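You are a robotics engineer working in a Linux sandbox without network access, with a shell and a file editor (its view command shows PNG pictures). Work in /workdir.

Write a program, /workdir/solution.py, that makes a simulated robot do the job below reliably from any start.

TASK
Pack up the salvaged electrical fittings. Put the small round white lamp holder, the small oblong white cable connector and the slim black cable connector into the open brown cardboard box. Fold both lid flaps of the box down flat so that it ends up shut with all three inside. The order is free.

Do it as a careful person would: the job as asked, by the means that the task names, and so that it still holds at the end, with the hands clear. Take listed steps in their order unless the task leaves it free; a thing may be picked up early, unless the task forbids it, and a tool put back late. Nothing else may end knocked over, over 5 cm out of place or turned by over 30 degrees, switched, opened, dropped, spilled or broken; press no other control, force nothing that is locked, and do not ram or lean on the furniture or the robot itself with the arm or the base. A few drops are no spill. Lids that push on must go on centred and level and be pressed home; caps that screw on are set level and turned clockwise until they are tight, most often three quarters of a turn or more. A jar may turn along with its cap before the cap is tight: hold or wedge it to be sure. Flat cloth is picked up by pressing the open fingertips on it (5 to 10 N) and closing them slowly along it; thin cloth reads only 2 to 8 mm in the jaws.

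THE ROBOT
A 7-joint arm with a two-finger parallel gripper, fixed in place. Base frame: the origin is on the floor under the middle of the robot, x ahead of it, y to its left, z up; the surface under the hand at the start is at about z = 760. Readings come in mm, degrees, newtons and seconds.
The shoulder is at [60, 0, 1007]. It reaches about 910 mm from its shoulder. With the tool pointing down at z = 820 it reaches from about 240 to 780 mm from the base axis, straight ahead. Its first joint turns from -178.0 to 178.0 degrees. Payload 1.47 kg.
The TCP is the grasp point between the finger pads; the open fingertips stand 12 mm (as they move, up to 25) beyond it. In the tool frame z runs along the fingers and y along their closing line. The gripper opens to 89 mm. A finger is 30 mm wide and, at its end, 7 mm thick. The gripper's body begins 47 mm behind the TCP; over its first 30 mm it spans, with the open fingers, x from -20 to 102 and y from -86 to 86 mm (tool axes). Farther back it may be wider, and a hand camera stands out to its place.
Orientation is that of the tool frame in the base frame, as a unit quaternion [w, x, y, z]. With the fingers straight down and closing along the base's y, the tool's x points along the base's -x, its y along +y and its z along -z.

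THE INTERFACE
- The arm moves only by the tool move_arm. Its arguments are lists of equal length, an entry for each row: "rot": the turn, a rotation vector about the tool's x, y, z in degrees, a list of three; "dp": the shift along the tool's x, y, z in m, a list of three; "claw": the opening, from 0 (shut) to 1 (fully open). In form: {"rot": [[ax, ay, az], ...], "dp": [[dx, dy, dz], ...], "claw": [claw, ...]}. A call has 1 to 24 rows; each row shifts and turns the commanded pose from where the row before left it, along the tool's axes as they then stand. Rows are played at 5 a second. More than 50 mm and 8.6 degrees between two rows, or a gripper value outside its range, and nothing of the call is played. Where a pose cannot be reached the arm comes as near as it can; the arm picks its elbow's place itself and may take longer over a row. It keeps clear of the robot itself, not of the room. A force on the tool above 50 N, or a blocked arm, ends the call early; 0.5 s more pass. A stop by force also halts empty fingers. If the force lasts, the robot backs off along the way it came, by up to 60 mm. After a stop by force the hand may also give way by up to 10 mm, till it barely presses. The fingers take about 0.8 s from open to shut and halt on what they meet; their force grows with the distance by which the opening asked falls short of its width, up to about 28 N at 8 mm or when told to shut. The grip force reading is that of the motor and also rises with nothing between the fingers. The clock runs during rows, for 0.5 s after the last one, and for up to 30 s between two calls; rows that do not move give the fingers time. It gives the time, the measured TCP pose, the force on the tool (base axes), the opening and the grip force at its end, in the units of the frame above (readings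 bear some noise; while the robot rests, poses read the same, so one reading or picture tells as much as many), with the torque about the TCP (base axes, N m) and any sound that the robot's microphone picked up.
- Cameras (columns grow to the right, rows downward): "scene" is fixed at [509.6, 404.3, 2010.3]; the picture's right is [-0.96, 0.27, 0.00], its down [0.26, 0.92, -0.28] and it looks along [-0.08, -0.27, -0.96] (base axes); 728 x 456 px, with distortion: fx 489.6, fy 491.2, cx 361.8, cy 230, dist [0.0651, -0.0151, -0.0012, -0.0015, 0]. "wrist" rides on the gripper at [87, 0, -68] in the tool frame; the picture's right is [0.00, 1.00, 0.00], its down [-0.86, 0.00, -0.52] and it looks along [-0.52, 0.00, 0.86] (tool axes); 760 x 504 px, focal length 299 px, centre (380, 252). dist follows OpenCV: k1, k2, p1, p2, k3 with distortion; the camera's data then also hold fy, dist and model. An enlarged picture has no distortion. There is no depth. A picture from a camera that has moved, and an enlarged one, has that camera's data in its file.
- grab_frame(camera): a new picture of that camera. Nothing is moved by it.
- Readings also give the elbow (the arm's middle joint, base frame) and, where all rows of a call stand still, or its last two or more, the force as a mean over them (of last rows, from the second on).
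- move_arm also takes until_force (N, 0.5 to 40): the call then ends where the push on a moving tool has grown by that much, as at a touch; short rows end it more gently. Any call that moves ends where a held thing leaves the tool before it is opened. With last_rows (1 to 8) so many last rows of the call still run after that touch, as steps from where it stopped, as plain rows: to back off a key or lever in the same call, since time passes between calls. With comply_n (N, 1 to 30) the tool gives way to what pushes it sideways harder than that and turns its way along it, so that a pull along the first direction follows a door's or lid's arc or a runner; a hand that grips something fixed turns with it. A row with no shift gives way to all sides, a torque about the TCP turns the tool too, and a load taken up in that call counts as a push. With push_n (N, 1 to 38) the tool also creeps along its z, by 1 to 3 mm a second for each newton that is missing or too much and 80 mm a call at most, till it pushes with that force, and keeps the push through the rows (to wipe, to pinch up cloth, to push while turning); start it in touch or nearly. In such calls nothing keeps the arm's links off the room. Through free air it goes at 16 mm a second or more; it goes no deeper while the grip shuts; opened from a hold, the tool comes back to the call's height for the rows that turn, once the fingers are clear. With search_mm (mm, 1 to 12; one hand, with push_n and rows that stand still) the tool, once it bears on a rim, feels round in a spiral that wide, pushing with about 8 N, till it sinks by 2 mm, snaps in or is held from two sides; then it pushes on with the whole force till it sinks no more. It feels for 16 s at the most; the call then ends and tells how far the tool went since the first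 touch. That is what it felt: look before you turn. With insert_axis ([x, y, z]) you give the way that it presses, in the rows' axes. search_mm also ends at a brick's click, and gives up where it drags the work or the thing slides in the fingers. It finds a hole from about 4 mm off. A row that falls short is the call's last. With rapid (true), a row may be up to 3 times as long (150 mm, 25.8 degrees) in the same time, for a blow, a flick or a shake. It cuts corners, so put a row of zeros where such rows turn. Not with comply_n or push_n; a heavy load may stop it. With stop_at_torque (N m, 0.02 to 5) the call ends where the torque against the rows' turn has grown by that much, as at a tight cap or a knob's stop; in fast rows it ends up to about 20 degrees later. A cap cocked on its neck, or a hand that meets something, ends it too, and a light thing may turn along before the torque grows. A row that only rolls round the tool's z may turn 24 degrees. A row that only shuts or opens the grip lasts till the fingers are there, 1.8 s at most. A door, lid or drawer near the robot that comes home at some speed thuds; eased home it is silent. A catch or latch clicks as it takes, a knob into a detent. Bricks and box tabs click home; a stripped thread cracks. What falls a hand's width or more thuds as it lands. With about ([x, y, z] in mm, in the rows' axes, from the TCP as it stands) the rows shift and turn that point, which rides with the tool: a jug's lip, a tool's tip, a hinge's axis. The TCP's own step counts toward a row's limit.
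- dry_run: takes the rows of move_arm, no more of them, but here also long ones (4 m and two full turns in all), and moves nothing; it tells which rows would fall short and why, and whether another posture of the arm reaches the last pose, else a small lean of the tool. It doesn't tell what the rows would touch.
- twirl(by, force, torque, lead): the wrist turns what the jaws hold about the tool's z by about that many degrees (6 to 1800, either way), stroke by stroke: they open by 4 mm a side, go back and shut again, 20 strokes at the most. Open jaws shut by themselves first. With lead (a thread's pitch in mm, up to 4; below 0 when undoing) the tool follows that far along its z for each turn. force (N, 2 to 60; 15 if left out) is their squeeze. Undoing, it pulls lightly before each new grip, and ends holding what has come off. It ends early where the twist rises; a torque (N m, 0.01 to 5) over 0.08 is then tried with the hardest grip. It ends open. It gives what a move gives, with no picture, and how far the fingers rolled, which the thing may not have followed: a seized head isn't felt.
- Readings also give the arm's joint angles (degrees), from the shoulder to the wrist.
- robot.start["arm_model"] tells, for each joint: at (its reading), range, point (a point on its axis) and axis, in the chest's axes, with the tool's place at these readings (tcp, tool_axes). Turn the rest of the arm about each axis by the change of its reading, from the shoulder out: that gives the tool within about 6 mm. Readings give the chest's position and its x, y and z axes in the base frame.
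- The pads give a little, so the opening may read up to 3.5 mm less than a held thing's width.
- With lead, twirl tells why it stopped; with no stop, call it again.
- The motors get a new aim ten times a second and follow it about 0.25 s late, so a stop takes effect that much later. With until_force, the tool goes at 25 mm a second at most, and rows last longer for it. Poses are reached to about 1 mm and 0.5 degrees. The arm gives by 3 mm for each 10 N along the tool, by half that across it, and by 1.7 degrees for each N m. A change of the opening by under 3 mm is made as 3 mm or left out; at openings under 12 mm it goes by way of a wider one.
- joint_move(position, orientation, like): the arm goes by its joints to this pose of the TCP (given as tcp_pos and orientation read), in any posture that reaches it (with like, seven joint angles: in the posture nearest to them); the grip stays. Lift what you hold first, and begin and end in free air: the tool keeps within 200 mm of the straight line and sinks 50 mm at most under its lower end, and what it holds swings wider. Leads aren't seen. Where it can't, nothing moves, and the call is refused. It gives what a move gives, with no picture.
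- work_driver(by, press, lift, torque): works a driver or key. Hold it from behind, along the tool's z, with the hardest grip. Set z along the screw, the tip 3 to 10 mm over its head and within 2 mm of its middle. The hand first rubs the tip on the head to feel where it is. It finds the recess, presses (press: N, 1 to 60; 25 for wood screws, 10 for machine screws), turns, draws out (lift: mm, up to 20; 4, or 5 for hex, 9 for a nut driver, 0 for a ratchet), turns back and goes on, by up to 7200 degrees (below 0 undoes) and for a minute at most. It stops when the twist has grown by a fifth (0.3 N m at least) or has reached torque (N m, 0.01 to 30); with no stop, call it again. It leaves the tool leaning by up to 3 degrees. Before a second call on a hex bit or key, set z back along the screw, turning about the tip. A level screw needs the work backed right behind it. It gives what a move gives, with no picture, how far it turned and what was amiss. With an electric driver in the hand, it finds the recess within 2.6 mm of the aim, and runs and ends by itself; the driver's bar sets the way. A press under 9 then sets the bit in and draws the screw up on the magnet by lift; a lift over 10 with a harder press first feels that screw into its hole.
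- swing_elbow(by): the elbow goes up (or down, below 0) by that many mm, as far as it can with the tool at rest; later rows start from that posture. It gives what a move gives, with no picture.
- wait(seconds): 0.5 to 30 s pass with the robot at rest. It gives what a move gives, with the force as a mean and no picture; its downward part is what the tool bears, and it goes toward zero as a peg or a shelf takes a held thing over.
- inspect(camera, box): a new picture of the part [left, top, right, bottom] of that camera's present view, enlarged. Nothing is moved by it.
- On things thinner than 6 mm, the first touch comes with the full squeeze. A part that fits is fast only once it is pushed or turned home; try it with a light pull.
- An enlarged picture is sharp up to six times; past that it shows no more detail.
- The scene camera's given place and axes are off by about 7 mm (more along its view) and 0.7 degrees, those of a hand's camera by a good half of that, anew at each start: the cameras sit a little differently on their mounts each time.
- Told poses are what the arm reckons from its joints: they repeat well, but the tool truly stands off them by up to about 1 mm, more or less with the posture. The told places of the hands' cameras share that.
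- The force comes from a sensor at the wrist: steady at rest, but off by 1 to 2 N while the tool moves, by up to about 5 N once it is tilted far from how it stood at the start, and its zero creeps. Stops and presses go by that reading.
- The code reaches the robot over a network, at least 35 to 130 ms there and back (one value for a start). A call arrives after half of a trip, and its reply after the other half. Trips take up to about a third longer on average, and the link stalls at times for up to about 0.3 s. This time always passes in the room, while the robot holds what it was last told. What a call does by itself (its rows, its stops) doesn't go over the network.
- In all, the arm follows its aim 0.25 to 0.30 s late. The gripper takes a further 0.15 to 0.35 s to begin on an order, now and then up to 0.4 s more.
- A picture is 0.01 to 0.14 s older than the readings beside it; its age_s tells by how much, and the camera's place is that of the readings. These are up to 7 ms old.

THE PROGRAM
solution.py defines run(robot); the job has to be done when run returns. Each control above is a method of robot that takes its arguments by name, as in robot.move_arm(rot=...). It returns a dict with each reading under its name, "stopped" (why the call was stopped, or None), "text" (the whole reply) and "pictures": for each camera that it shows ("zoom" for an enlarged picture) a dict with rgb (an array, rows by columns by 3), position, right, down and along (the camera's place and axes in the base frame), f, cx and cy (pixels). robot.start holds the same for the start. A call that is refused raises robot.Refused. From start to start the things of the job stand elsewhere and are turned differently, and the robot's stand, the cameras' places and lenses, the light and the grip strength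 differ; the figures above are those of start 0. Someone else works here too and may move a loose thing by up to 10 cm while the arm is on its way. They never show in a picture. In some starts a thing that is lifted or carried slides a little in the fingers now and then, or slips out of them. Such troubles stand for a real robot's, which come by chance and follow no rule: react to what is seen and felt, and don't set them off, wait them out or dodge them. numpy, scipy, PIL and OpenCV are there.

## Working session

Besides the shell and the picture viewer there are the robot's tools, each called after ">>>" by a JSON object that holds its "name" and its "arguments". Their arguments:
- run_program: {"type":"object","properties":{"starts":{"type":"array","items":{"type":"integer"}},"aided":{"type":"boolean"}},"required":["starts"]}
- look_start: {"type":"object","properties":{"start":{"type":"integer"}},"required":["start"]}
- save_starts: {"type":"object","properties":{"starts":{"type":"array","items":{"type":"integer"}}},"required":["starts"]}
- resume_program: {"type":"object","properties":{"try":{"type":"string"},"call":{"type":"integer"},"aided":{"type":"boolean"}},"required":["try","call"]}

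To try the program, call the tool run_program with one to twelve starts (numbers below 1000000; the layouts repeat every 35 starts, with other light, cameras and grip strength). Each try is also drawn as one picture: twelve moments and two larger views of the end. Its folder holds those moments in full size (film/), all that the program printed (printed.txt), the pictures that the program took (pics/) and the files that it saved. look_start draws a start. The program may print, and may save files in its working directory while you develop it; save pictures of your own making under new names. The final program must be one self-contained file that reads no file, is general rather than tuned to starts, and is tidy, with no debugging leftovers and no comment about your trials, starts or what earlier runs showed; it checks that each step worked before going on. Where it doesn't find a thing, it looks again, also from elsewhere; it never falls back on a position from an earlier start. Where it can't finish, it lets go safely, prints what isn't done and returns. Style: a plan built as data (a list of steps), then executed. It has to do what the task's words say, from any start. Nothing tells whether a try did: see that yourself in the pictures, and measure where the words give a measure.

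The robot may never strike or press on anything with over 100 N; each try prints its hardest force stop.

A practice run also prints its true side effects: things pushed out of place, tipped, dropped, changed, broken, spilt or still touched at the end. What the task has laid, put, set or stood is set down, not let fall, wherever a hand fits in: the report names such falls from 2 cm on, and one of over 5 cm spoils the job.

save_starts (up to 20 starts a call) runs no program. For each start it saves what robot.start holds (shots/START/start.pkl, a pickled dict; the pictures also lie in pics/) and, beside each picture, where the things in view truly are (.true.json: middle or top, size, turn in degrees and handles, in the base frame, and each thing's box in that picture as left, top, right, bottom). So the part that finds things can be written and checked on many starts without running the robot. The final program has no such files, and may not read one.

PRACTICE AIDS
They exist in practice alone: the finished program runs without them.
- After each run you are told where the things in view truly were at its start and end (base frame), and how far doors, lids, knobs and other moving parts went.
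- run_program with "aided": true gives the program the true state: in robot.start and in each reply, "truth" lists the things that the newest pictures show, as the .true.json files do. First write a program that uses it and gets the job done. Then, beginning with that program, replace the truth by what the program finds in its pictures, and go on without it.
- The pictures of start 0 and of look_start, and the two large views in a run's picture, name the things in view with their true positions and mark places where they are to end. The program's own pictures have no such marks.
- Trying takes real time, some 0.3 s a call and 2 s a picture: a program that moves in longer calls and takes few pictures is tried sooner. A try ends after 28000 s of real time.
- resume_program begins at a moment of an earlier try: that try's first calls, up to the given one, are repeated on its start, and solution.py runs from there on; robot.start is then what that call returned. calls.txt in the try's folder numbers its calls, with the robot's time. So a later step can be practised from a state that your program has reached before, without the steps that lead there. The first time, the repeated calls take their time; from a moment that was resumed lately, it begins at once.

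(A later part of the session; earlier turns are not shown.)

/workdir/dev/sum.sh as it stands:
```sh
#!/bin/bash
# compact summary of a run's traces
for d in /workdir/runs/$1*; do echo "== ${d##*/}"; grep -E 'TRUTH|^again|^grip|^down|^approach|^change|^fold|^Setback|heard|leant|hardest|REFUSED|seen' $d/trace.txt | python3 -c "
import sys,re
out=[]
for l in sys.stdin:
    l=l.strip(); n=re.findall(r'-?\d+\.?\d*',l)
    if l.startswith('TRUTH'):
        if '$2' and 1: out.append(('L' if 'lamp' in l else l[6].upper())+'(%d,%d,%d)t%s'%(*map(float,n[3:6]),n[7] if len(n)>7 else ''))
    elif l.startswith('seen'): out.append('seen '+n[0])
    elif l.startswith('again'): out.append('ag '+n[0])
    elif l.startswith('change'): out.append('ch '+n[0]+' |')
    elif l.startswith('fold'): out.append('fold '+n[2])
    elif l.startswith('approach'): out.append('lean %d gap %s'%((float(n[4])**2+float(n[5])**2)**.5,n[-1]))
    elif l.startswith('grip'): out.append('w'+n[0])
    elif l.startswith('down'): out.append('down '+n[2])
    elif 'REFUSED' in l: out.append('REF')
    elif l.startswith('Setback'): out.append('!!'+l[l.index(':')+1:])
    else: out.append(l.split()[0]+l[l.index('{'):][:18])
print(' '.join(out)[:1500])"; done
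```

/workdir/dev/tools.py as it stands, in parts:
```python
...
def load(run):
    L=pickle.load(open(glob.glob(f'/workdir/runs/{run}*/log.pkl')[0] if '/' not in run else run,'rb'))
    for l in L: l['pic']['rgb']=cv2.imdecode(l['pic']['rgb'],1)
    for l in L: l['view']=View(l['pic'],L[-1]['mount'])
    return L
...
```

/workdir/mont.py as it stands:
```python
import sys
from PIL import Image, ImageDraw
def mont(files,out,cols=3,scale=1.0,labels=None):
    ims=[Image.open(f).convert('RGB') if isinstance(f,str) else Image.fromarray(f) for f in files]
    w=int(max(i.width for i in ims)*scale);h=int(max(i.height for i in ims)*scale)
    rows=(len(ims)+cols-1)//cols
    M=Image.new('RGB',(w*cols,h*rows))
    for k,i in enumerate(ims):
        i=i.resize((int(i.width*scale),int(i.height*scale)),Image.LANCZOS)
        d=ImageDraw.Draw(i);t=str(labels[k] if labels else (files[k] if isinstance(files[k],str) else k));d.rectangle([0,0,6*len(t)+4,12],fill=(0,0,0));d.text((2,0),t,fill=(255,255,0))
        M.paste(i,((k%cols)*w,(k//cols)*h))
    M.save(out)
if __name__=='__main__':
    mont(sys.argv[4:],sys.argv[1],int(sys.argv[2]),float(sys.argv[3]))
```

```bash
cd /workdir; cat src/3_arm.py src/4_grasp.py
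```

```text
# ---------------------------------------------------------------- moving the arm

CRUISE = BENCH + 385                   # the TCP's height for passing over upright flaps with a load
ROW_TURN = 7.5
MAX_ROWS = 24
TOUCH = 5.0


def shaft(pose, top=CRUISE):
    """The poses straight above a pose, from the top down to it."""
    heights = np.linspace(top, pose[2], 2 + int(abs(top - pose[2]) / 35))
    return [lean_to_reach(at_height(pose, z)) for z in heights]


def subdivided(start, way, stride):
    poses = [start]
    for goal in way:
        change = goal - poses[-1]
        count = max(np.linalg.norm(change[:3]) / stride, np.linalg.norm(change[3:]) / ROW_TURN)
        poses += list(np.linspace(poses[-1], goal, int(count) + 2)[1:])
    return poses


class Arm:
    def __init__(self, robot):
        self.robot = robot
        self.reading = robot.start
        self.claw = 1.0

    @property
    def opening(self):
        return self.reading["gripper_width"]

    @property
    def pose(self):
        w, x, y, z = self.reading["orientation"]
        frame = Rotation.from_quat([x, y, z, w]).as_matrix()
        lean = unit(frame[:2, 2]) * np.degrees(np.arccos(np.clip(-frame[2, 2], -1, 1)))
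        level = tilt(lean).T @ frame
        tcp = self.reading["tcp_pos"]
        yaw = wrap(np.degrees(np.arctan2(level[1, 0], level[0, 0])), bearing(tcp) - self.reading["joint angles"][6])
        return np.r_[tcp, yaw, lean]

    def move(self, way, stride=40.0, **options):
        """Follow a way of poses; tells whether something stopped the arm."""
        poses = subdivided(self.pose, way, stride)
        rows = [(Rotation.from_matrix(axes(a).T @ axes(b)).as_rotvec(degrees=True).tolist(),
                 (axes(a).T @ (b - a)[:3] / 1000).tolist()) for a, b in zip(poses, poses[1:])]
        for first in range(0, len(rows), MAX_ROWS):
            rot, dp = zip(*rows[first:first + MAX_ROWS])
            self.reading = self.robot.move_arm(rot=list(rot), dp=list(dp), claw=[self.claw] * len(dp), **options)
            if self.reading["stopped"]:
                return True
            if np.linalg.norm(self.pose[:3] - poses[first + len(dp)][:3]) > 12:
                raise Setback("the arm does not reach where it should")
        return False

    def feel(self, way, stride=40.0):
        """Follow a way slowly, as far as the first touch; tells whether there was one."""
        return self.move(way, stride, until_force=TOUCH)

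    def go(self, way):
        if self.move(way):
            raise Setback(f"the arm was stopped: {self.reading['stopped']}")

    def rise(self):
        if self.pose[2] < CRUISE - 10:
            self.go(shaft(self.pose)[-2::-1])

    def travel(self, goal):
        """Go to a pose at or above cruising height, over everything on the bench, with the elbow up."""
        self.rise()
        goal = lean_to_reach(goal)
        x, y, z, w = Rotation.from_matrix(axes(goal)).as_quat().tolist()
        angles = posture(self.robot.start["arm_model"], self.robot.start["chest position"], goal)
        order = dict(position=goal[:3].tolist(), orientation=[w, x, y, z], like=angles.tolist())
        try:
            self.reading = self.robot.joint_move(**order)
        except self.robot.Refused:
            self.go([lean_to_reach(pose) for pose in subdivided(self.pose, [goal], 36.0)[1:]])
            self.reading = self.robot.joint_move(**order)
        if self.reading["stopped"]:
            raise Setback(f"the arm was stopped: {self.reading['stopped']}")
        if np.abs(angles - self.reading["joint angles"])[3:].max() > 10:
            raise Setback("the arm took an awkward posture")

    def grip(self, opening):
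        self.claw = float(np.clip(opening / FULL_OPENING, 0, 1))
        self.reading = self.robot.move_arm(rot=[[0, 0, 0]] * 3, dp=[[0, 0, 0]] * 3, claw=[self.claw] * 3)

    def wide_picture(self):
        return self.robot.grab_frame(camera="wrist")["pictures"]["wrist"]

    def close_picture(self, top=0):
        left, _, right, rows = ZOOM_BOX
        return self.robot.inspect(camera="wrist", box=[left, top, right, top + rows])["pictures"]["zoom"]


# ---------------------------------------------------------------- choosing where the hand goes down

TIP_GAP = 3.0                          # between the fingertips and the ground under a fitting
AMPLE_GAP = 12.0


@dataclass
class Approach:
    """A way to bring the hand straight down, with a cost for how awkward it is."""
    pose: np.ndarray
    width: float                       # of the fitting between the pads
    opening: float
    cost: float


def pinch_pose(place, ground, yaw, lean, width):
    """The pose with the pads about a place and the fingers' lowest corner just off the ground."""
    pose = np.r_[place, ground + tip_length(width), yaw, lean * heading(yaw)]
    corners = np.array(list(product((-16, 16), (-width / 2 - 7, width / 2 + 7), [tip_length(width)])))
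    for _ in range(2):
        pose = lean_to_reach(pose)
        pose[:2] = place - (tip_length(width) - 8) * axes(pose)[:2, 2]
        pose[2] = ground + TIP_GAP - (corners @ axes(pose)[2]).min()
    return pose


def grasps(fitting, sighting):
    """The ways to take a fitting: across its body, or failing that from end to end."""
    if fitting.round:
        holds = [(0.0, yaw, fitting.width, 0.0) for yaw in range(0, 360, 15)]
    else:
        back, front = fitting.ends
        holds = [(shift, sighting.angle + turn, fitting.width, abs(shift - 3) / 2)
                 for shift, turn in product((3, -5, 9), (0, 180))]
        holds += [((back + front) / 2, sighting.angle + turn, front - back, 25.0) for turn in (90, 270)]
    outward = bearing(sighting.place)
    for (shift, yaw, width, cost), lean, margin in product(holds, (0, -10, 10, -20, 20, -30, 30), (24, 12)):
        yaw = wrap(yaw, outward)
        if abs(yaw - outward) <= ROLL_RANGE:
            pose = pinch_pose(sighting.place + shift * heading(sighting.angle), sighting.ground, yaw, lean, width)
            askew = abs(pose[4:] @ heading(yaw + 90))
            cost += abs(lean) / 2 + askew + (24 - margin) / 4 + abs(yaw - outward) / 90
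            yield Approach(pose, width, min(width + margin, FULL_OPENING), cost)


def placings(box, spot, width):
    """The ways to bring a fitting to the floor of the box, at or near its spot (x, y, yaw in the box)."""
    for x, y, yaw in product((0, -15, 15, -40, 40, -80), (0, -10, 10), (0, -15, 15, -90, 90)):
        pose = box.pose(np.r_[spot[0] + x, spot[1] + y, FLOOR + tip_length(width) - 3, spot[2] + yaw, 0, 0])
        if abs(pose[3] - bearing(pose)) <= ROLL_RANGE:
            yield Approach(pose, width, width + 10, (abs(x) + abs(y) + abs(yaw) / 2) / 4)


def safest(approaches, obstacles):
    """The approach that is best by its cost and by the room about the hand on its way down."""
    best, least, room = None, np.inf, -np.inf
    for approach in sorted(approaches, key=lambda each: each.cost):
        if approach.cost >= least:
            break
        gap = AMPLE_GAP
        for pose in shaft(approach.pose)[::-1]:
            gap = min(gap, clearance(pose, approach.opening, obstacles))
            cost = approach.cost + (AMPLE_GAP - gap) ** 2 / 5
            if cost >= least:
                break
        else:
            best, least, room = approach, cost, gap
    note("approach", np.round(best.pose, 1), best.opening, round(best.cost, 1), round(room, 1))
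    if room < -3:
        raise Setback("there is no room for the hand")
    return best
```

```bash
cd /workdir; cat src/5_job.py; cat dev/tail.py; cat dev/tools.py; cat build.sh
```

```text
# ---------------------------------------------------------------- the steps of the job

# The camera's place, the hand's yaw and its lean. The first looks ahead, to find the box.
SURVEY = [((500, -50, 1380), 0, 42), ((470, 0, 1330), 0, 25), ((470, 300, 1330), 0, 25),
          ((430, 250, 1230), 100, 8), ((430, 250, 1230), -60, 8)]
# The camera's places in a search; the second round is for what the first does not find.
LOOKOUTS = [[(450, 130, 1330), (450, 420, 1330)], [(600, 250, 1300), (450, -150, 1330), (400, 300, 1250)]]
SCAN_HEIGHT = BENCH + 470
LIKELY, CERTAIN = 0.4, 0.56            # scores of a sighting
TRIES = 6


class Job:
    def __init__(self, robot):
        self.arm = Arm(robot)
        self.mount = np.zeros(6)
        self.box = None
        self.floor_views = None        # into the box, from before the present fitting went in
        self.grasp = None              # the last one by which the present fitting was lifted
        self.set_down = False          # whether the present fitting has been let go on the box's floor

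    @property
    def holding(self):
        return self.grasp is not None and self.arm.claw == 0 and self.arm.opening > 3

    def look(self, pose):
        self.arm.travel(pose)
        return View(self.arm.close_picture(), self.mount)

    def look_at_box(self):
        near = np.array([self.box.x, self.box.y])
        views = [self.look(view_pose([*near + (-60, side), HINGE + 400], 0, 25)) for side in (50, -50)]
        self.box = fit_box(views, near)
        return views if np.linalg.norm([self.box.x, self.box.y] - near) < 20 else self.look_at_box()

    def survey(self):
        """Measure how the camera sits on its mount, and find the box."""
        views = []
        for place in SURVEY:
            self.arm.travel(view_pose(*place))
            views.append(View(self.arm.wide_picture(), self.mount, CLEAR_ROWS))
        self.mount = fit_mount(views)
        self.box = Box(*cardboard_middle(views[0]), 0.0, {})
        self.floor_views = self.look_at_box()

    def scan(self, fitting, place):
        """Look at a place from three sides; gives the fitting's sighting and what stands about it, or None."""
        yaw = bearing(place)
        out, across = heading(yaw), heading(yaw + 90)
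        middle = SHOULDER[:2] + out * np.clip(np.linalg.norm(place - SHOULDER[:2]) - 20, 380, 680)
        *others, main = (self.look(view_pose([*middle + shift, SCAN_HEIGHT], yaw, 18))
                         for shift in (-50 * (out + across), -50 * (out - across), 0))
        points = thinned(relief(main, others))
        for candidate in sightings(main, fitting, Window.around(place, 160.0, 1.5)):
            if candidate.score > CERTAIN and not self.box.covers(candidate.place):
                sighting = with_ground(fitting, candidate, points)
                if sighting:
                    return sighting, obstacles_about(fitting, sighting, points)
        return None

    def search(self, fitting):
        """Look over the bench and scan the likeliest places, till the fitting is found."""
        scanned = []
        for lookouts in LOOKOUTS:
            leads = [lead for lens in lookouts
                     for lead in sightings(self.look(view_pose(lens, 0, 18)), fitting, WORK_AREA)
                     if lead.score > LIKELY and not self.box.covers(lead.place)]
            leads.sort(key=lambda lead: -lead.score)
            note("leads", [np.round([each.score, *each.place], 2).tolist() for each in leads[:4]])
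            for lead in leads[:6]:
                if all(np.linalg.norm(lead.place - place) > 80 for place in scanned):
                    scanned.append(lead.place)
                    found = self.scan(fitting, lead.place)
                    if found:
                        return found
        return None

    def pick_up(self, fitting, sighting, obstacles):
        arm = self.arm
        grasp = safest(grasps(fitting, sighting), np.vstack([obstacles, self.box.surface()]))
        hover = at_height(grasp.pose, grasp.pose[2] + 105)
        arm.grip(grasp.opening)
        arm.travel(shaft(hover)[0])
        arm.go(shaft(hover))
        again = pinpoint(View(arm.close_picture(90), self.mount), fitting, sighting, 8.0)
        note("again", np.round([again.score, *(again.place - sighting.place), again.angle - sighting.angle], 2))
        if again.score < CERTAIN or np.linalg.norm(again.place - sighting.place) > 6:
            raise Setback(f"the {fitting.name} is no longer where it was")
        if arm.feel(shaft(grasp.pose, hover[2])):
            if arm.pose[2] > grasp.pose[2] + 6:
                raise Setback("the fingers met something")
            arm.go([at_height(arm.pose, arm.pose[2] + 2)])
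        arm.grip(0)
        note("grip", arm.opening, np.round(arm.pose - grasp.pose, 1))
        if not grasp.width - 5.5 < arm.opening < grasp.width + 3:
            arm.grip(grasp.opening)
            raise Setback(f"the fingers did not close on the {fitting.name}")
        self.grasp, self.set_down = grasp, False
        arm.rise()

    def lower(self, placing):
        """Bring what the hand holds straight down till it touches, let go and withdraw."""
        arm, lowest = self.arm, placing.pose
        near = at_height(lowest, lowest[2] + 46)
        arm.travel(shaft(lowest)[0])
        touched = arm.feel(shaft(near)) or arm.feel(shaft(lowest, near[2])[1:], 2.2)
        note("down", touched, np.round(arm.pose - lowest, 1), arm.opening, arm.reading["ft_force"], arm.reading["elbow"])
        if not self.holding:
            raise Setback("the fitting slipped from the fingers")
        if not touched or arm.pose[2] > lowest[2] + 60:
            raise Setback("the fitting did not come down on the floor")
        arm.grip(placing.opening)
        arm.go([pose for pose in shaft(lowest)[::-1] if pose[2] > arm.pose[2]])

    def pack(self, fitting, spot):
        """Bring a fitting into the box from wherever it is now."""
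        found = None if self.holding else self.search(fitting)
        if found:
            self.pick_up(fitting, *found)
        if self.holding:
            self.look_at_box()
            self.lower(safest(placings(self.box, spot, self.grasp.width), self.box.surface()))
            self.set_down = True
        elif self.grasp is None:
            raise Setback(f"the {fitting.name} is nowhere to be seen")
        views = self.look_at_box()
        if not floor_changed(self.box, self.floor_views, views) and (found or not self.set_down):
            raise Setback(f"the {fitting.name} is not to be seen in the box")
        self.floor_views, self.grasp, self.set_down = views, None, False

    def fold(self, side):
        """Sweep a flap down from behind with the shut fingertips, and ease it home."""
        def tips_at(own):
            tip = self.box.to_base(own)
            pose = lean_to_reach(np.r_[tip + tip_length(0) * UP, self.box.yaw, 0, 0])
            return np.r_[tip - tip_length(0) * axes(pose)[:, 2], pose[3:]]

        arm, x, radius = self.arm, -60, 65
        self.look_at_box()
        behind = tips_at(flap_point(side, max(self.box.flaps[side], 100), FLAP_LENGTH, x) + [0, side * 28, -38])
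        sweep = [tips_at(flap_point(side, angle, radius, x, 9)) for angle in np.linspace(90, 5, 12)]
        home = tips_at(flap_point(side, 0, radius, x, -3))
        arm.grip(0)
        arm.travel(shaft(behind)[0])
        if arm.feel(shaft(behind) + sweep):
            raise Setback("the fingers met something firm")
        touched = arm.feel([home], 0.9)
        note("fold", touched, np.round(arm.pose - home, 1), arm.reading["ft_force"])
        if not touched or arm.pose[2] > home[2] + 14:
            raise Setback("the flap did not come to lie on the rim")
        arm.rise()

    def see_shut(self):
        self.look_at_box()
        raised = [side for side, angle in self.box.flaps.items() if angle > 10]
        for side in raised:
            self.fold(side)
        if raised:
            raise Setback("a flap had come up again")

    def leave_off(self):
        """Put back what the hand holds, and take the hand clear."""
        if self.holding:
            self.lower(replace(self.grasp, pose=at_height(self.grasp.pose, self.grasp.pose[2] - 8)))
        self.arm.rise()


# The spots in the box lie to the right of its middle, where the forearm passes between the flaps.
PLAN = [
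    ("survey the bench", Job.survey, ()),
    ("put the white cable connector into the box", Job.pack, (WHITE_CONNECTOR, (-44, -18, 45))),
    ("put the black cable connector into the box", Job.pack, (BLACK_CONNECTOR, (4, -18, 45))),
    ("put the white lamp holder into the box", Job.pack, (LAMP_HOLDER, (52, -18, 135))),
    ("fold the left flap down", Job.fold, (LEFT,)),
    ("fold the right flap down", Job.fold, (RIGHT,)),
    ("see that the box stays shut", Job.see_shut, ()),
]


def attempt(job, title, step, arguments):
    """Try a step till it works; tells whether it did."""
    for _ in range(TRIES):
        try:
            step(job, *arguments)
            return True
        except (Setback, job.arm.robot.Refused) as setback:
            print(f"Setback ({title}): {setback}")
    return False


def run(robot):
    job = Job(robot)
    for number, entry in enumerate(PLAN):
        if not attempt(job, *entry):
            attempt(job, "let go safely", Job.leave_off, ())
            print("Not done:", "; ".join(title for title, _, _ in PLAN[number:]))
            return
    print("Done: the three fittings are in the box, and it is shut.")


# ================================================================ development only
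import pickle, traceback
LOG, LINES = [], []
np.set_printoptions(suppress=True, linewidth=200)
WATCH = ("white lamp holder", "white cable connector", "black cable connector", "cardboard box", "wooden crate", "electric drill", "burred flat bar")


def note(*a):
    LINES.append(" ".join(str(x) for x in a))


class Spy:
    def __init__(self, robot):
        self.robot, self.start, self.Refused, self.n, self.truth, self.last = robot, robot.start, robot.Refused, 0, {}, robot.start
        self.see(robot.start)

    def see(self, r):
        for t in r.get("truth") or []:
            old = self.truth.get(t["name"])
            if "centre" in t:
                if old and t["name"] in WATCH and np.linalg.norm(np.subtract(old["centre"], t["centre"])) > 3:
                    note("      TRUTH", t["name"], old["centre"], "->", t["centre"], t.get("yaw"), t.get("tilt"))
                self.truth[t["name"]] = t

    def __getattr__(self, name):
        def call(**kw):
            self.n += 1
            try:
                r = getattr(self.robot, name)(**kw)
            except self.Refused as e:
                note("    #%d" % self.n, name, "REFUSED", e)
                raise
            self.see(r)
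            if "tcp_pos" in r:
                self.last = r
                extra = {k: v for k, v in r.items() if k not in ("t", "tcp_pos", "ft_force", "torque", "gripper_width", "grasp_force", "joint angles", "stopped", "pictures", "text", "orientation", "elbow", "chest position", "chest axes", "truth", "joints allow a turn about the tool's z of", "mean force")}
                note("    #%d" % self.n, name, len(kw.get("dp", [])), "F" if "until_force" in kw else "", r["t"], r["tcp_pos"], "w", r["gripper_width"], "f", r["ft_force"],
                     "J", [round(j) for j in r["joint angles"]], r["stopped"] or "", extra or "")
            else:
                pic = dict(list(r["pictures"].values())[0])
                pic["rgb"] = cv2.imencode(".png", np.ascontiguousarray(pic["rgb"]))[1]
                LOG.append(dict(n=self.n, pic=pic, truth=dict(self.truth), tcp=self.last["tcp_pos"], width=self.last["gripper_width"], mount=JOBS[-1].mount.copy()))
                note("    #%d" % self.n, name, "pic", len(LOG) - 1)
            return r
        return call


JOBS = []
_run, _init, _print = run, Job.__init__, print


def _spy_init(self, robot):
    _init(self, robot)
    JOBS.append(self)


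Job.__init__ = _spy_init


def print(*a):
    note(*a)
    _print(*a)


def run(robot):
    try:
        _run(Spy(robot))
    except Exception:
        print(traceback.format_exc())
    pickle.dump(LOG, open("log.pkl", "wb"))
    open("trace.txt", "w").write("\n".join(LINES) + "\n")
import pickle,glob,time,sys,os
sys.path.insert(0,'/workdir')
from mont import mont
exec(''.join(open(f).read() for f in sorted(glob.glob('/workdir/src/*.py'))))
def note(*a): pass
def load(run):
    L=pickle.load(open(glob.glob(f'/workdir/runs/{run}*/log.pkl')[0] if '/' not in run else run,'rb'))
    for l in L: l['pic']['rgb']=cv2.imdecode(l['pic']['rgb'],1)
    for l in L: l['view']=View(l['pic'],L[-1]['mount'])
    return L
def show(L,idx,cols=3,scale=0.6,out='viz/m.png'):
    mont([L[i]['pic']['rgb'] for i in idx],out,cols,scale,[str(i) for i in idx])
FIT={f.name:f for f in (LAMP_HOLDER,WHITE_CONNECTOR,BLACK_CONNECTOR)}
def scans(run):
    """yield (fitting, [views], truth) for each scan that led to a grasp"""
    d=glob.glob(f'/workdir/runs/{run}*')[0]; L=load(d+'/log.pkl'); pics=[]
    for line in open(d+'/trace.txt'):
        if ' pic ' in line: pics.append(int(line.split()[-1]))
        if line.startswith('grasp'):
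            p=np.array(line[line.index('[')+1:line.index(']')].split(),float); T=L[pics[-1]]['truth']
            F=min(FIT.values(),key=lambda f:np.linalg.norm(np.array(T[f.name]['centre'][:2])-p[:2]))
            yield F,[L[i]['view'] for i in pics[-3:]],T,line.strip()
def true_box(T):
    return Box(*(np.array(T['back box flap']['pivot'][:2])+T['front box flap']['pivot'][:2])/2,0,{1:T['back box flap']['now'],-1:T['front box flap']['now']})
def hmap(view,P,c,reach=130,step=0.65):
    w=Window.around(c,reach,step); rgb=view.from_above(w,770)[0].copy()
    Q=P[P[:,2]>765]; Q=Q[np.argsort(Q[:,2])]
    col=cv2.applyColorMap(np.uint8(np.clip(np.sqrt((Q[:,2]-760)/130),0,1)*255)[:,None],cv2.COLORMAP_JET)[:,0,::-1]
    for q,k in zip(Q,col): cv2.circle(rgb,tuple(int(v) for v in (q[:2]-w.low)/step),1,k.tolist(),-1)
    return rgb
def boxviews(pattern):
    for d in sorted(glob.glob(f'/workdir/runs/{pattern}')):
        L=load(d+'/log.pkl'); last=None
        for line in open(d+'/trace.txt'):
            if ' pic ' in line: last=int(line.split()[-1])
            if line.startswith('box') and 'back box flap' in L[last]['truth']: yield d[14:]+':%d'%last,L[last]['view'],true_box(L[last]['truth'])
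def boxpairs(pattern):
    for d in sorted(glob.glob(f'/workdir/runs/{pattern}')):
        L=load(d+'/log.pkl'); pics=[]
        for line in open(d+'/trace.txt'):
            if ' pic ' in line: pics.append(int(line.split()[-1]))
            if line.startswith('box') and 'back box flap' in L[pics[-1]]['truth']:
                yield d[14:]+':%d'%pics[-1],[L[i]['view'] for i in pics[-2:]],true_box(L[pics[-1]]['truth']),np.array(line[line.index('[')+1:line.index(']')].split(),float)
#!/bin/bash
cd /workdir
if [ "$1" = dev ]; then cat src/*.py dev/tail.py > solution.py
else cat src/*.py | grep -v '^ *note(' > solution.py; fi
python3 -c "import ast;ast.parse(open('solution.py').read())" && wc -l solution.py
```

```bash
cd /workdir; dev/sum.sh 013; echo; grep -n -B40 -A25 'Setback' runs/013_start20/trace.txt | cut -c1-200
```

```text
== 013_start19
seen 0.79 lean 0 gap 12.0 ag 0.83 w22.1 lean 0 gap 12.0 down 14.5 ch 0.41 | seen 0.72 lean 9 gap 9.2 ag 0.83 w18.0 lean 0 gap 12.0 down 24.9 ch 0.41 | seen 0.91 lean 0 gap 12.0 ag 0.89 w40.8 lean 0 gap 12.0 REF down 16.7 ch 0.58 | #118{'heard': 'thud',  fold 5.6 #127{'heard': 'thud',  fold 5.4
== 013_start20
seen 0.84 lean 0 gap 12.0 ag 0.82 w22.0 lean 0 gap 12.0 down 12.3 ch 0.39 | seen 0.8 lean 0 gap 12.0 ag 0.8 w18.0 lean 0 gap 12.0 down 12.2 ch 0.43 | seen 0.92 lean 0 gap 12.0 ag 0.88 !! the fingers met something seen 0.93 lean 0 gap 12.0 ag 0.88 w40.8 lean 0 gap 12.0 REF down 12. ch 0.47 | fold 5.6 #143{'heard': 'thud',  fold 5.7
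== 013_start21
seen 0.9 lean 0 gap 12.0 ag 0.96 w22.0 lean 0 gap 12.0 down 20. ch 0.41 | seen 0.79 lean 0 gap 12.0 ag 0.68 w18.0 lean 0 gap 12.0 down 12. ch 0.34 | seen 0.96 lean 10 gap 12.0 ag 0.89 w40.9 lean 0 gap 12.0 REF down 17.5 ch 0.73 | fold 6. fold 5.7
== 013_start22
seen 0.84 lean 0 gap 12.0 ag 0.86 w22.0 lean 0 gap 12.0 down 15.6 ch 0.41 | seen 0.82 lean 0 gap 12.0 ag 0.82 w17.9 lean 0 gap 12.0 down 14.1 ch 0.36 | seen 0.91 lean 0 gap 12.0 ag 0.9 w0.0 !! the fingers did not close on the white lamp holder seen 0.92 lean 0 gap 12.0 ag 0.85 w40.8 lean 0 gap 12.0 REF down 12.1 ch 0.43 | fold 5.7 #145{'heard': 'thud',  fold 5.7
== 013_start23
seen 0.82 lean 0 gap 12.0 ag 0.87 w22.0 lean 0 gap 12.0 down 12.6 ch 0.47 | seen 0.76 lean 0 gap 12.0 ag 0.79 w18.1 lean 0 gap 12.0 down 10.5 ch 0.3 | seen 0.94 lean 0 gap 12.0 ag 0.84 w40.7 lean 0 gap 12.0 REF down 12.2 ch 0.65 | #118{'heard': 'thud',  fold 5.5 fold 5.5
== 013_start24
seen 0.76 lean 0 gap 12.0 ag 0.79 w22.0 lean 0 gap 12.0 down 13. ch 0.39 | seen 0.66 lean 0 gap 12.0 ag 0.82 w18.0 lean 0 gap 12.0 down 12. ch 0.28 | seen 0.95 lean 0 gap 12.0 ag 0.87 w40.9 lean 0 gap 12.0 REF down 12.7 ch 0.67 | #118{'heard': 'thud',  fold 5.5 fold 5.7

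80-    #64 move_arm 3  120.9 [443.6, 148.0, 788.0] w 18.0 f [-0.7, 0.7, 0.2] J [21, 8, 0, 141, 0, 30, -72]  
81-grip 18.0 [ 0.4 -0.   0.  -0.1  0.1  0.2]
82-    #65 move_arm 11  123.7 [442.0, 148.5, 1144.9] w 18.0 f [-0.1, 0.3, -0.4] J [20, -11, 1, 100, 0, 92, -72]  
83-    #66 joint_move 0  126.4 [549.5, -128.6, 1280.7] w 18.0 f [-0.8, 0.5, -0.1] J [-13, -4, -4, 78, 7, 82, -18]  
84-    #67 inspect pic 25
85-    #68 joint_move 0  127.5 [549.4, -229.2, 1281.4] w 18.0 f [-0.4, -0.4, 0.4] J [-20, 5, -12, 67, 14, 87, -30]  
86-    #69 inspect pic 26
87-box [ 659.8  -179.37    0.12    0.71] {1: 99.0, -1: 100.0} [0.5, 0.36, 0.34]
88-approach [ 663.8 -197.4  786.    45.1    0.     0. ] 28 0.0 12.0
89-    #70 joint_move 0  132.2 [663.4, -197.5, 1146.0] w 18.0 f [-0.4, 0.3, 0.1] J [-18, 30, 0, 50, 0, 90, -63]  
90-    #71 move_arm 10 F 145.4 [664.3, -197.3, 830.8] w 18.0 f [-0.5, 0.5, -0.2] J [-18, 40, 0, 82, 0, 57, -64]  
91-    #72 move_arm 21 F 149.7 [665.4, -197.4, 798.2] w 18.0 f [-1.0, 0.6, 0.7] J [-18, 43, 0, 83, 0, 54, -63] stopped in row 19: the force on the tool changed by as much as was asked; the commanded p
92-down True [ 1.6 -0.  12.2  0.2 -0.1 -0.1] 18.0 [-1.0, 0.6, 0.7] [287.0, -74.0, 1185.0]
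93-    #73 move_arm 3  151.3 [664.5, -197.2, 798.3] w 28.0 f [-0.3, 0.3, 0.4] J [-18, 43, 0, 83, 0, 54, -63]  
94-    #74 move_arm 11  154.3 [663.5, -197.3, 1146.5] w 28.0 f [-0.6, 0.4, 0.0] J [-18, 29, 0, 51, 0, 89, -63]  
95-    #75 joint_move 0  156.8 [550.6, -129.1, 1280.9] w 28.0 f [-0.4, 0.2, 0.1] J [-16, -4, -2, 77, 8, 83, -18]  
96-    #76 inspect pic 27
97-    #77 joint_move 0  157.9 [549.8, -229.5, 1281.6] w 28.0 f [-0.5, 0.1, -0.4] J [-23, 5, -9, 66, 14, 88, -30]  
98-    #78 inspect pic 28
99-box [ 659.67 -179.38    0.14    0.7 ] {1: 99.0, -1: 100.0} [0.49, 0.35, 0.34]
100-change 0.43
101-    #79 joint_move 0  162.1 [388.0, 129.2, 1239.1] w 28.0 f [-0.4, -0.3, 0.6] J [28, -30, -1, 105, -9, 89, 27]  
102-    #80 inspect pic 29
103-    #81 joint_move 0  163.9 [388.5, 420.5, 1238.4] w 28.0 f [-0.5, 0.7, -0.6] J [54, 12, 7, 60, -17, 99, 57]  
104-    #82 inspect pic 30
105-leads [[0.9, 542.0, 178.5], [0.65, 542.5, 178.5]]
106-    #83 joint_move 0  166.2 [436.0, 85.8, 1138.1] w 28.0 f [-0.8, 0.3, 0.0] J [11, -31, 0, 123, 3, 70, -10]  
107-    #84 inspect pic 31
108-    #85 joint_move 0  167.4 [400.7, 179.8, 1138.3] w 28.0 f [-0.2, 0.0, 0.2] J [29, -31, 0, 123, -3, 70, 10]  
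109-    #86 inspect pic 32
110-    #87 joint_move 0  168.6 [465.7, 150.4, 1138.2] w 28.0 f [-0.6, -0.1, 0.1] J [20, -22, 0, 117, 0, 68, 0]  
111-    #88 inspect pic 33
112-  seen [  0.92 542.5  177.5    0.  ] 23 760.0
113-approach [542.5 177.5 786.8  15.    0.    0. ] 65 0.1 12.0
114-    #89 move_arm 3  171.2 [465.8, 150.4, 1138.4] w 64.8 f [-0.8, -0.1, 0.2] J [20, -22, 0, 117, 0, 68, 0]  
115-    #90 joint_move 0  172.8 [543.4, 177.2, 1144.7] w 64.8 f [-0.4, -0.1, -0.4] J [19, 10, 1, 75, 0, 95, 5]  
116-    #91 move_arm 9  175.4 [541.8, 177.7, 892.1] w 64.8 f [-0.3, -0.1, 0.1] J [19, 13, 2, 114, 0, 53, 6]  
117-    #92 inspect pic 34
118-again [ 0.88 -1.    0.    0.  ]
119-    #93 move_arm 5 F 180.5 [543.3, 177.8, 796.1] w 65.2 f [-0.2, 0.3, 0.5] J [19, 23, 2, 118, -1, 40, 6] stopped in row 5: the force on the tool changed by as much as was asked; the commanded pose
120:Setback (put the white lamp holder into the box): the fingers met something
121-    #94 move_arm 10  183.1 [543.0, 178.7, 1144.3] w 64.8 f [-0.4, 0.2, -0.1] J [18, 10, 3, 75, 0, 95, 6]  
122-    #95 joint_move 0  184.7 [388.4, 129.3, 1238.2] w 64.8 f [-1.1, -0.4, -0.8] J [28, -30, 0, 105, -8, 89, 26]  
123-    #96 inspect pic 35
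124-    #97 joint_move 0  187.3 [388.2, 419.0, 1239.1] w 64.8 f [-0.3, 0.1, -0.2] J [58, 12, 1, 60, -16, 98, 56]  
125-    #98 inspect pic 36
126-leads [[0.9, 519.5, 237.5], [0.76, 519.5, 238.0]]
127-    #99 joint_move 0  190.3 [426.0, 132.9, 1138.7] w 64.8 f [-0.7, 0.1, -0.1] J [18, -31, 0, 123, 3, 70, -10]  
128-    #100 inspect pic 37
129-    #101 joint_move 0  192.3 [379.4, 220.9, 1138.8] w 64.8 f [-0.7, 0.3, 0.3] J [36, -31, 0, 123, -3, 70, 10]  
130-    #102 inspect pic 38
131-    #103 joint_move 0  194.2 [446.9, 200.2, 1139.2] w 64.8 f [-0.5, -0.2, 0.0] J [27, -22, 0, 116, 0, 68, 0]  
132-    #104 inspect pic 39
133-  seen [  0.93 519.   238.     0.  ] 23 760.0
134-approach [519.  238.  786.8  15.    0.    0. ] 65 0.1 12.0
135-    #105 move_arm 3  197.0 [447.1, 200.4, 1138.4] w 64.8 f [-0.2, 0.3, -0.1] J [27, -22, 0, 116, 0, 68, 0]  
136-    #106 joint_move 0  198.6 [519.0, 237.7, 1145.1] w 64.8 f [-0.1, 0.7, -0.9] J [26, 11, 1, 74, 0, 95, 13]  
137-    #107 move_arm 9  201.0 [518.8, 237.8, 891.5] w 64.8 f [-0.1, 0.7, 0.7] J [26, 13, 2, 113, 0, 53, 13]  
138-    #108 inspect pic 40
139-again [ 0.88  0.   -1.    0.  ]
140-    #109 move_arm 5 F 206.1 [517.8, 237.5, 786.7] w 64.8 f [-0.6, 0.1, -0.1] J [26, 24, 2, 117, -2, 39, 13]  
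141-    #110 move_arm 3  207.9 [517.8, 237.6, 787.0] w 40.8 f [-0.7, 0.1, 0.4] J [26, 24, 2, 118, -1, 38, 13]  
142-grip 40.8 [-1.2 -0.4  0.2  0.4  0.   0. ]
143-    #111 move_arm 11  210.8 [519.6, 238.2, 1144.5] w 40.8 f [-0.4, -0.1, -0.2] J [24, 11, 4, 74, -1, 95, 12]  
144-    #112 joint_move 0  213.3 [549.8, -128.4, 1281.6] w 40.8 f [-0.5, 0.2, -0.5] J [-16, -4, -2, 78, 7, 83, -17]  
145-    #113 inspect pic 41
```

```bash
cd /workdir; grep -n -B30 -A25 'Setback' runs/013_start22/trace.txt | cut -c1-200; ls runs/013_start22
```

```text
93-    #73 move_arm 3  152.8 [666.3, -148.2, 800.1] w 27.9 f [-0.1, 0.0, 0.3] J [-14, 40, 1, 88, 0, 52, -59]  
94-    #74 move_arm 11  155.8 [665.9, -147.7, 1145.2] w 27.9 f [0.4, 1.0, 0.1] J [-14, 30, 1, 49, -1, 92, -58]  
95-    #75 joint_move 0  157.6 [550.7, -80.1, 1281.5] w 27.9 f [1.0, 0.8, 0.0] J [-11, -7, -1, 80, 5, 82, -11]  
96-    #76 inspect pic 27
97-    #77 joint_move 0  159.5 [551.3, -179.2, 1281.3] w 27.9 f [1.0, 0.7, -0.2] J [-16, 0, -8, 73, 10, 84, -24]  
98-    #78 inspect pic 28
99-box [ 660.83 -130.58    0.01    0.73] {1: 100.0, -1: 101.0} [0.51, 0.37, 0.33]
100-change 0.36
101-    #79 joint_move 0  164.7 [389.0, 130.1, 1238.4] w 27.9 f [0.6, 0.6, -0.2] J [28, -30, 0, 104, -8, 89, 26]  
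102-    #80 inspect pic 29
103-    #81 joint_move 0  166.6 [388.7, 420.5, 1238.3] w 27.9 f [0.6, 0.4, 0.5] J [54, 12, 8, 60, -18, 98, 57]  
104-    #82 inspect pic 30
105-leads [[0.9, 556.0, 192.5], [0.67, 556.0, 192.5]]
106-    #83 joint_move 0  169.1 [451.5, 98.3, 1138.5] w 27.9 f [0.6, 0.4, 0.0] J [13, -28, 0, 121, 3, 69, -9]  
107-    #84 inspect pic 31
108-    #85 joint_move 0  170.3 [415.1, 191.1, 1138.5] w 27.9 f [0.7, 0.4, 0.3] J [29, -28, 0, 121, -3, 69, 9]  
109-    #86 inspect pic 32
110-    #87 joint_move 0  171.4 [481.2, 162.6, 1137.7] w 27.9 f [0.2, 0.5, -0.3] J [21, -19, 0, 114, 0, 67, 0]  
111-    #88 inspect pic 33
112-  seen [  0.91 556.5  192.     0.  ] 22 760.0
113-approach [556.5 192.  786.8   0.    0.    0. ] 65 0.2 12.0
114-    #89 move_arm 3  174.2 [480.3, 162.6, 1138.7] w 64.7 f [0.4, 0.4, 0.0] J [21, -19, 0, 114, 0, 67, 0]  
115-    #90 joint_move 0  176.7 [556.3, 192.0, 1144.9] w 64.7 f [0.0, 0.4, 0.3] J [20, 14, 1, 69, 0, 96, 21]  
116-    #91 move_arm 9  179.2 [556.9, 191.9, 891.8] w 64.7 f [-0.1, 0.3, 0.5] J [20, 16, 2, 109, -1, 55, 22]  
117-    #92 inspect pic 34
118-again [0.9 0.  0.  0. ]
119-    #93 move_arm 5 F 184.3 [556.6, 191.2, 786.6] w 64.7 f [0.0, 0.3, 0.3] J [19, 26, 2, 114, -1, 40, 22]  
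120-    #94 move_arm 3  186.6 [556.5, 191.3, 786.5] w 0.0 f [0.1, 0.3, 0.1] J [19, 26, 2, 114, -1, 40, 22]  
121-grip 0.0 [ 0.  -0.7 -0.3  0.  -0.2  0.1]
122-    #95 move_arm 3  188.6 [556.5, 191.3, 786.5] w 65.3 f [-0.3, 0.3, 0.3] J [19, 26, 2, 114, -1, 40, 22]  
123:Setback (put the white lamp holder into the box): the fingers did not close on the white lamp holder
124-    #96 move_arm 11  191.6 [554.9, 191.8, 1144.2] w 65.3 f [0.1, 0.3, -0.3] J [19, 14, 3, 70, 0, 96, 22]  
125-    #97 joint_move 0  193.4 [388.0, 129.8, 1238.6] w 65.3 f [0.4, 0.3, -0.2] J [28, -30, 0, 104, -8, 89, 27]  
126-    #98 inspect pic 35
127-    #99 joint_move 0  195.3 [387.9, 420.0, 1238.6] w 65.3 f [0.5, 0.4, 0.3] J [58, 12, 1, 60, -16, 98, 56]  
128-    #100 inspect pic 36
129-leads [[0.93, 554.5, 106.0], [0.55, 554.5, 105.0]]
130-    #101 joint_move 0  197.7 [435.7, 29.2, 1138.5] w 65.3 f [0.5, 0.5, 0.2] J [3, -33, 0, 124, 3, 71, -10]  
131-    #102 inspect pic 37
132-    #103 joint_move 0  199.2 [414.3, 127.7, 1138.5] w 65.3 f [0.6, 0.5, 0.0] J [20, -33, 1, 124, -2, 71, 9]  
133-    #104 inspect pic 38
134-    #105 joint_move 0  200.3 [474.7, 88.5, 1138.7] w 65.3 f [0.4, 0.5, 0.2] J [12, -24, 0, 118, 0, 68, 0]  
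135-    #106 inspect pic 39
136-  seen [  0.92 555.5  105.     0.  ] 22 760.0
137-approach [555.5 105.  786.8   0.    0.    0. ] 65 0.1 12.0
138-    #107 move_arm 3  202.6 [474.2, 88.9, 1138.6] w 65.3 f [0.4, 0.4, -0.2] J [12, -24, 0, 118, 0, 68, 0]  
139-    #108 joint_move 0  204.2 [555.1, 105.2, 1145.0] w 65.3 f [-0.1, 0.4, 0.0] J [11, 8, 1, 77, 0, 94, 12]  
140-    #109 move_arm 9  206.8 [556.4, 104.3, 891.6] w 65.3 f [0.5, 0.5, 0.4] J [11, 12, 1, 116, -1, 53, 12]  
141-    #110 inspect pic 40
142-again [ 0.85 -1.    0.    0.  ]
143-    #111 move_arm 5 F 211.9 [555.7, 105.5, 786.8] w 65.3 f [0.0, 0.4, 0.1] J [11, 22, 1, 120, -1, 38, 13]  
144-    #112 move_arm 3  213.8 [555.7, 105.5, 787.0] w 40.8 f [0.2, 0.1, 0.0] J [11, 22, 1, 120, -1, 38, 13]  
145-grip 40.8 [ 0.2  0.5  0.2 -0.5 -0.1  0.1]
146-    #113 move_arm 11  216.6 [554.5, 105.4, 1143.9] w 40.8 f [0.3, 0.2, -0.9] J [10, 8, 2, 78, 0, 94, 13]  
147-    #114 joint_move 0  217.9 [550.8, -80.5, 1281.3] w 40.8 f [0.7, 0.5, -0.5] J [-11, -7, 0, 81, 5, 82, -12]  
148-    #115 inspect pic 41
calls.txt
film
film.png
log.pkl
pics
printed.txt
solution.py
trace.txt
```

```bash
cd /workdir; python3 -c "
exec(open('dev/tools.py').read())
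A=load('013_start20');B=load('013_start22')
mont([A[i]['pic']['rgb'] for i in (29,34,35)]+[B[i]['pic']['rgb'] for i in (29,34,35)],'viz/m.png',3,0.62,['20 before','20 hover','20 after','22 before','22 hover','22 after'])
"; cat runs/013_start20/printed.txt; grep -h heard runs/013*/trace.txt | cut -c1-330 | head
```

```text
Setback (put the white lamp holder into the box): the fingers met something
Done: the three fittings are in the box, and it is shut.
    #118 move_arm 19 F 254.9 [600.9, -49.3, 1006.9] w 0.0 f [0.4, 0.0, 0.3] J [-1, 13, -4, 94, 1, 73, -6] stopped in row 17: the force on the tool changed by as much as was asked; the commanded pose now lies on the row's line, as far along as the tool got {'heard': 'thud', 'stopped in row 17': "the force on the tool changed by a
    #127 move_arm 21 F 279.6 [600.2, -109.5, 1006.7] w 0.0 f [0.1, -0.4, 0.4] J [-13, 15, 2, 92, -1, 74, -11] stopped in row 20: the force on the tool changed by as much as was asked; the commanded pose now lies on the row's line, as far along as the tool got {'heard': 'thud', 'stopped in row 20': "the force on the tool changed 
    #143 move_arm 19 F 302.1 [599.8, -209.7, 1007.0] w 0.0 f [-0.9, 0.4, 0.5] J [-20, 20, -1, 84, 0, 76, -21] stopped in row 19: the force on the tool changed by as much as was asked; the commanded pose now lies on the row's line, as far along as the tool got {'heard': 'thud', 'stopped in row 19': "the force on the tool changed 
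    #145 move_arm 21 F 306.1 [600.7, -160.4, 1007.0] w 0.0 f [0.4, 0.3, 0.6] J [-18, 17, 2, 88, -1, 74, -16] stopped in row 20: the force on the tool changed by as much as was asked; the commanded pose now lies on the row's line, as far along as the tool got {'heard': 'thud', 'stopped in row 20': "the force on the tool changed b
    #118 move_arm 20 F 251.8 [649.9, -100.4, 1006.8] w 0.0 f [0.0, -0.5, 0.7] J [-8, 25, -3, 77, 1, 78, -10] stopped in row 18: the force on the tool changed by as much as was asked; the commanded pose now lies on the row's line, as far along as the tool got {'heard': 'thud', 'stopped in row 18': "the force on the tool changed b
    #118 move_arm 19 F 258.1 [600.4, -149.7, 1006.8] w 0.0 f [-0.6, 0.2, 1.4] J [-12, 17, -4, 89, 1, 74, -16] stopped in row 18: the force on the tool changed by as much as was asked; the commanded pose now lies on the row's line, as far along as the tool got {'heard': 'thud', 'stopped in row 18': "the force on the tool changed 
```

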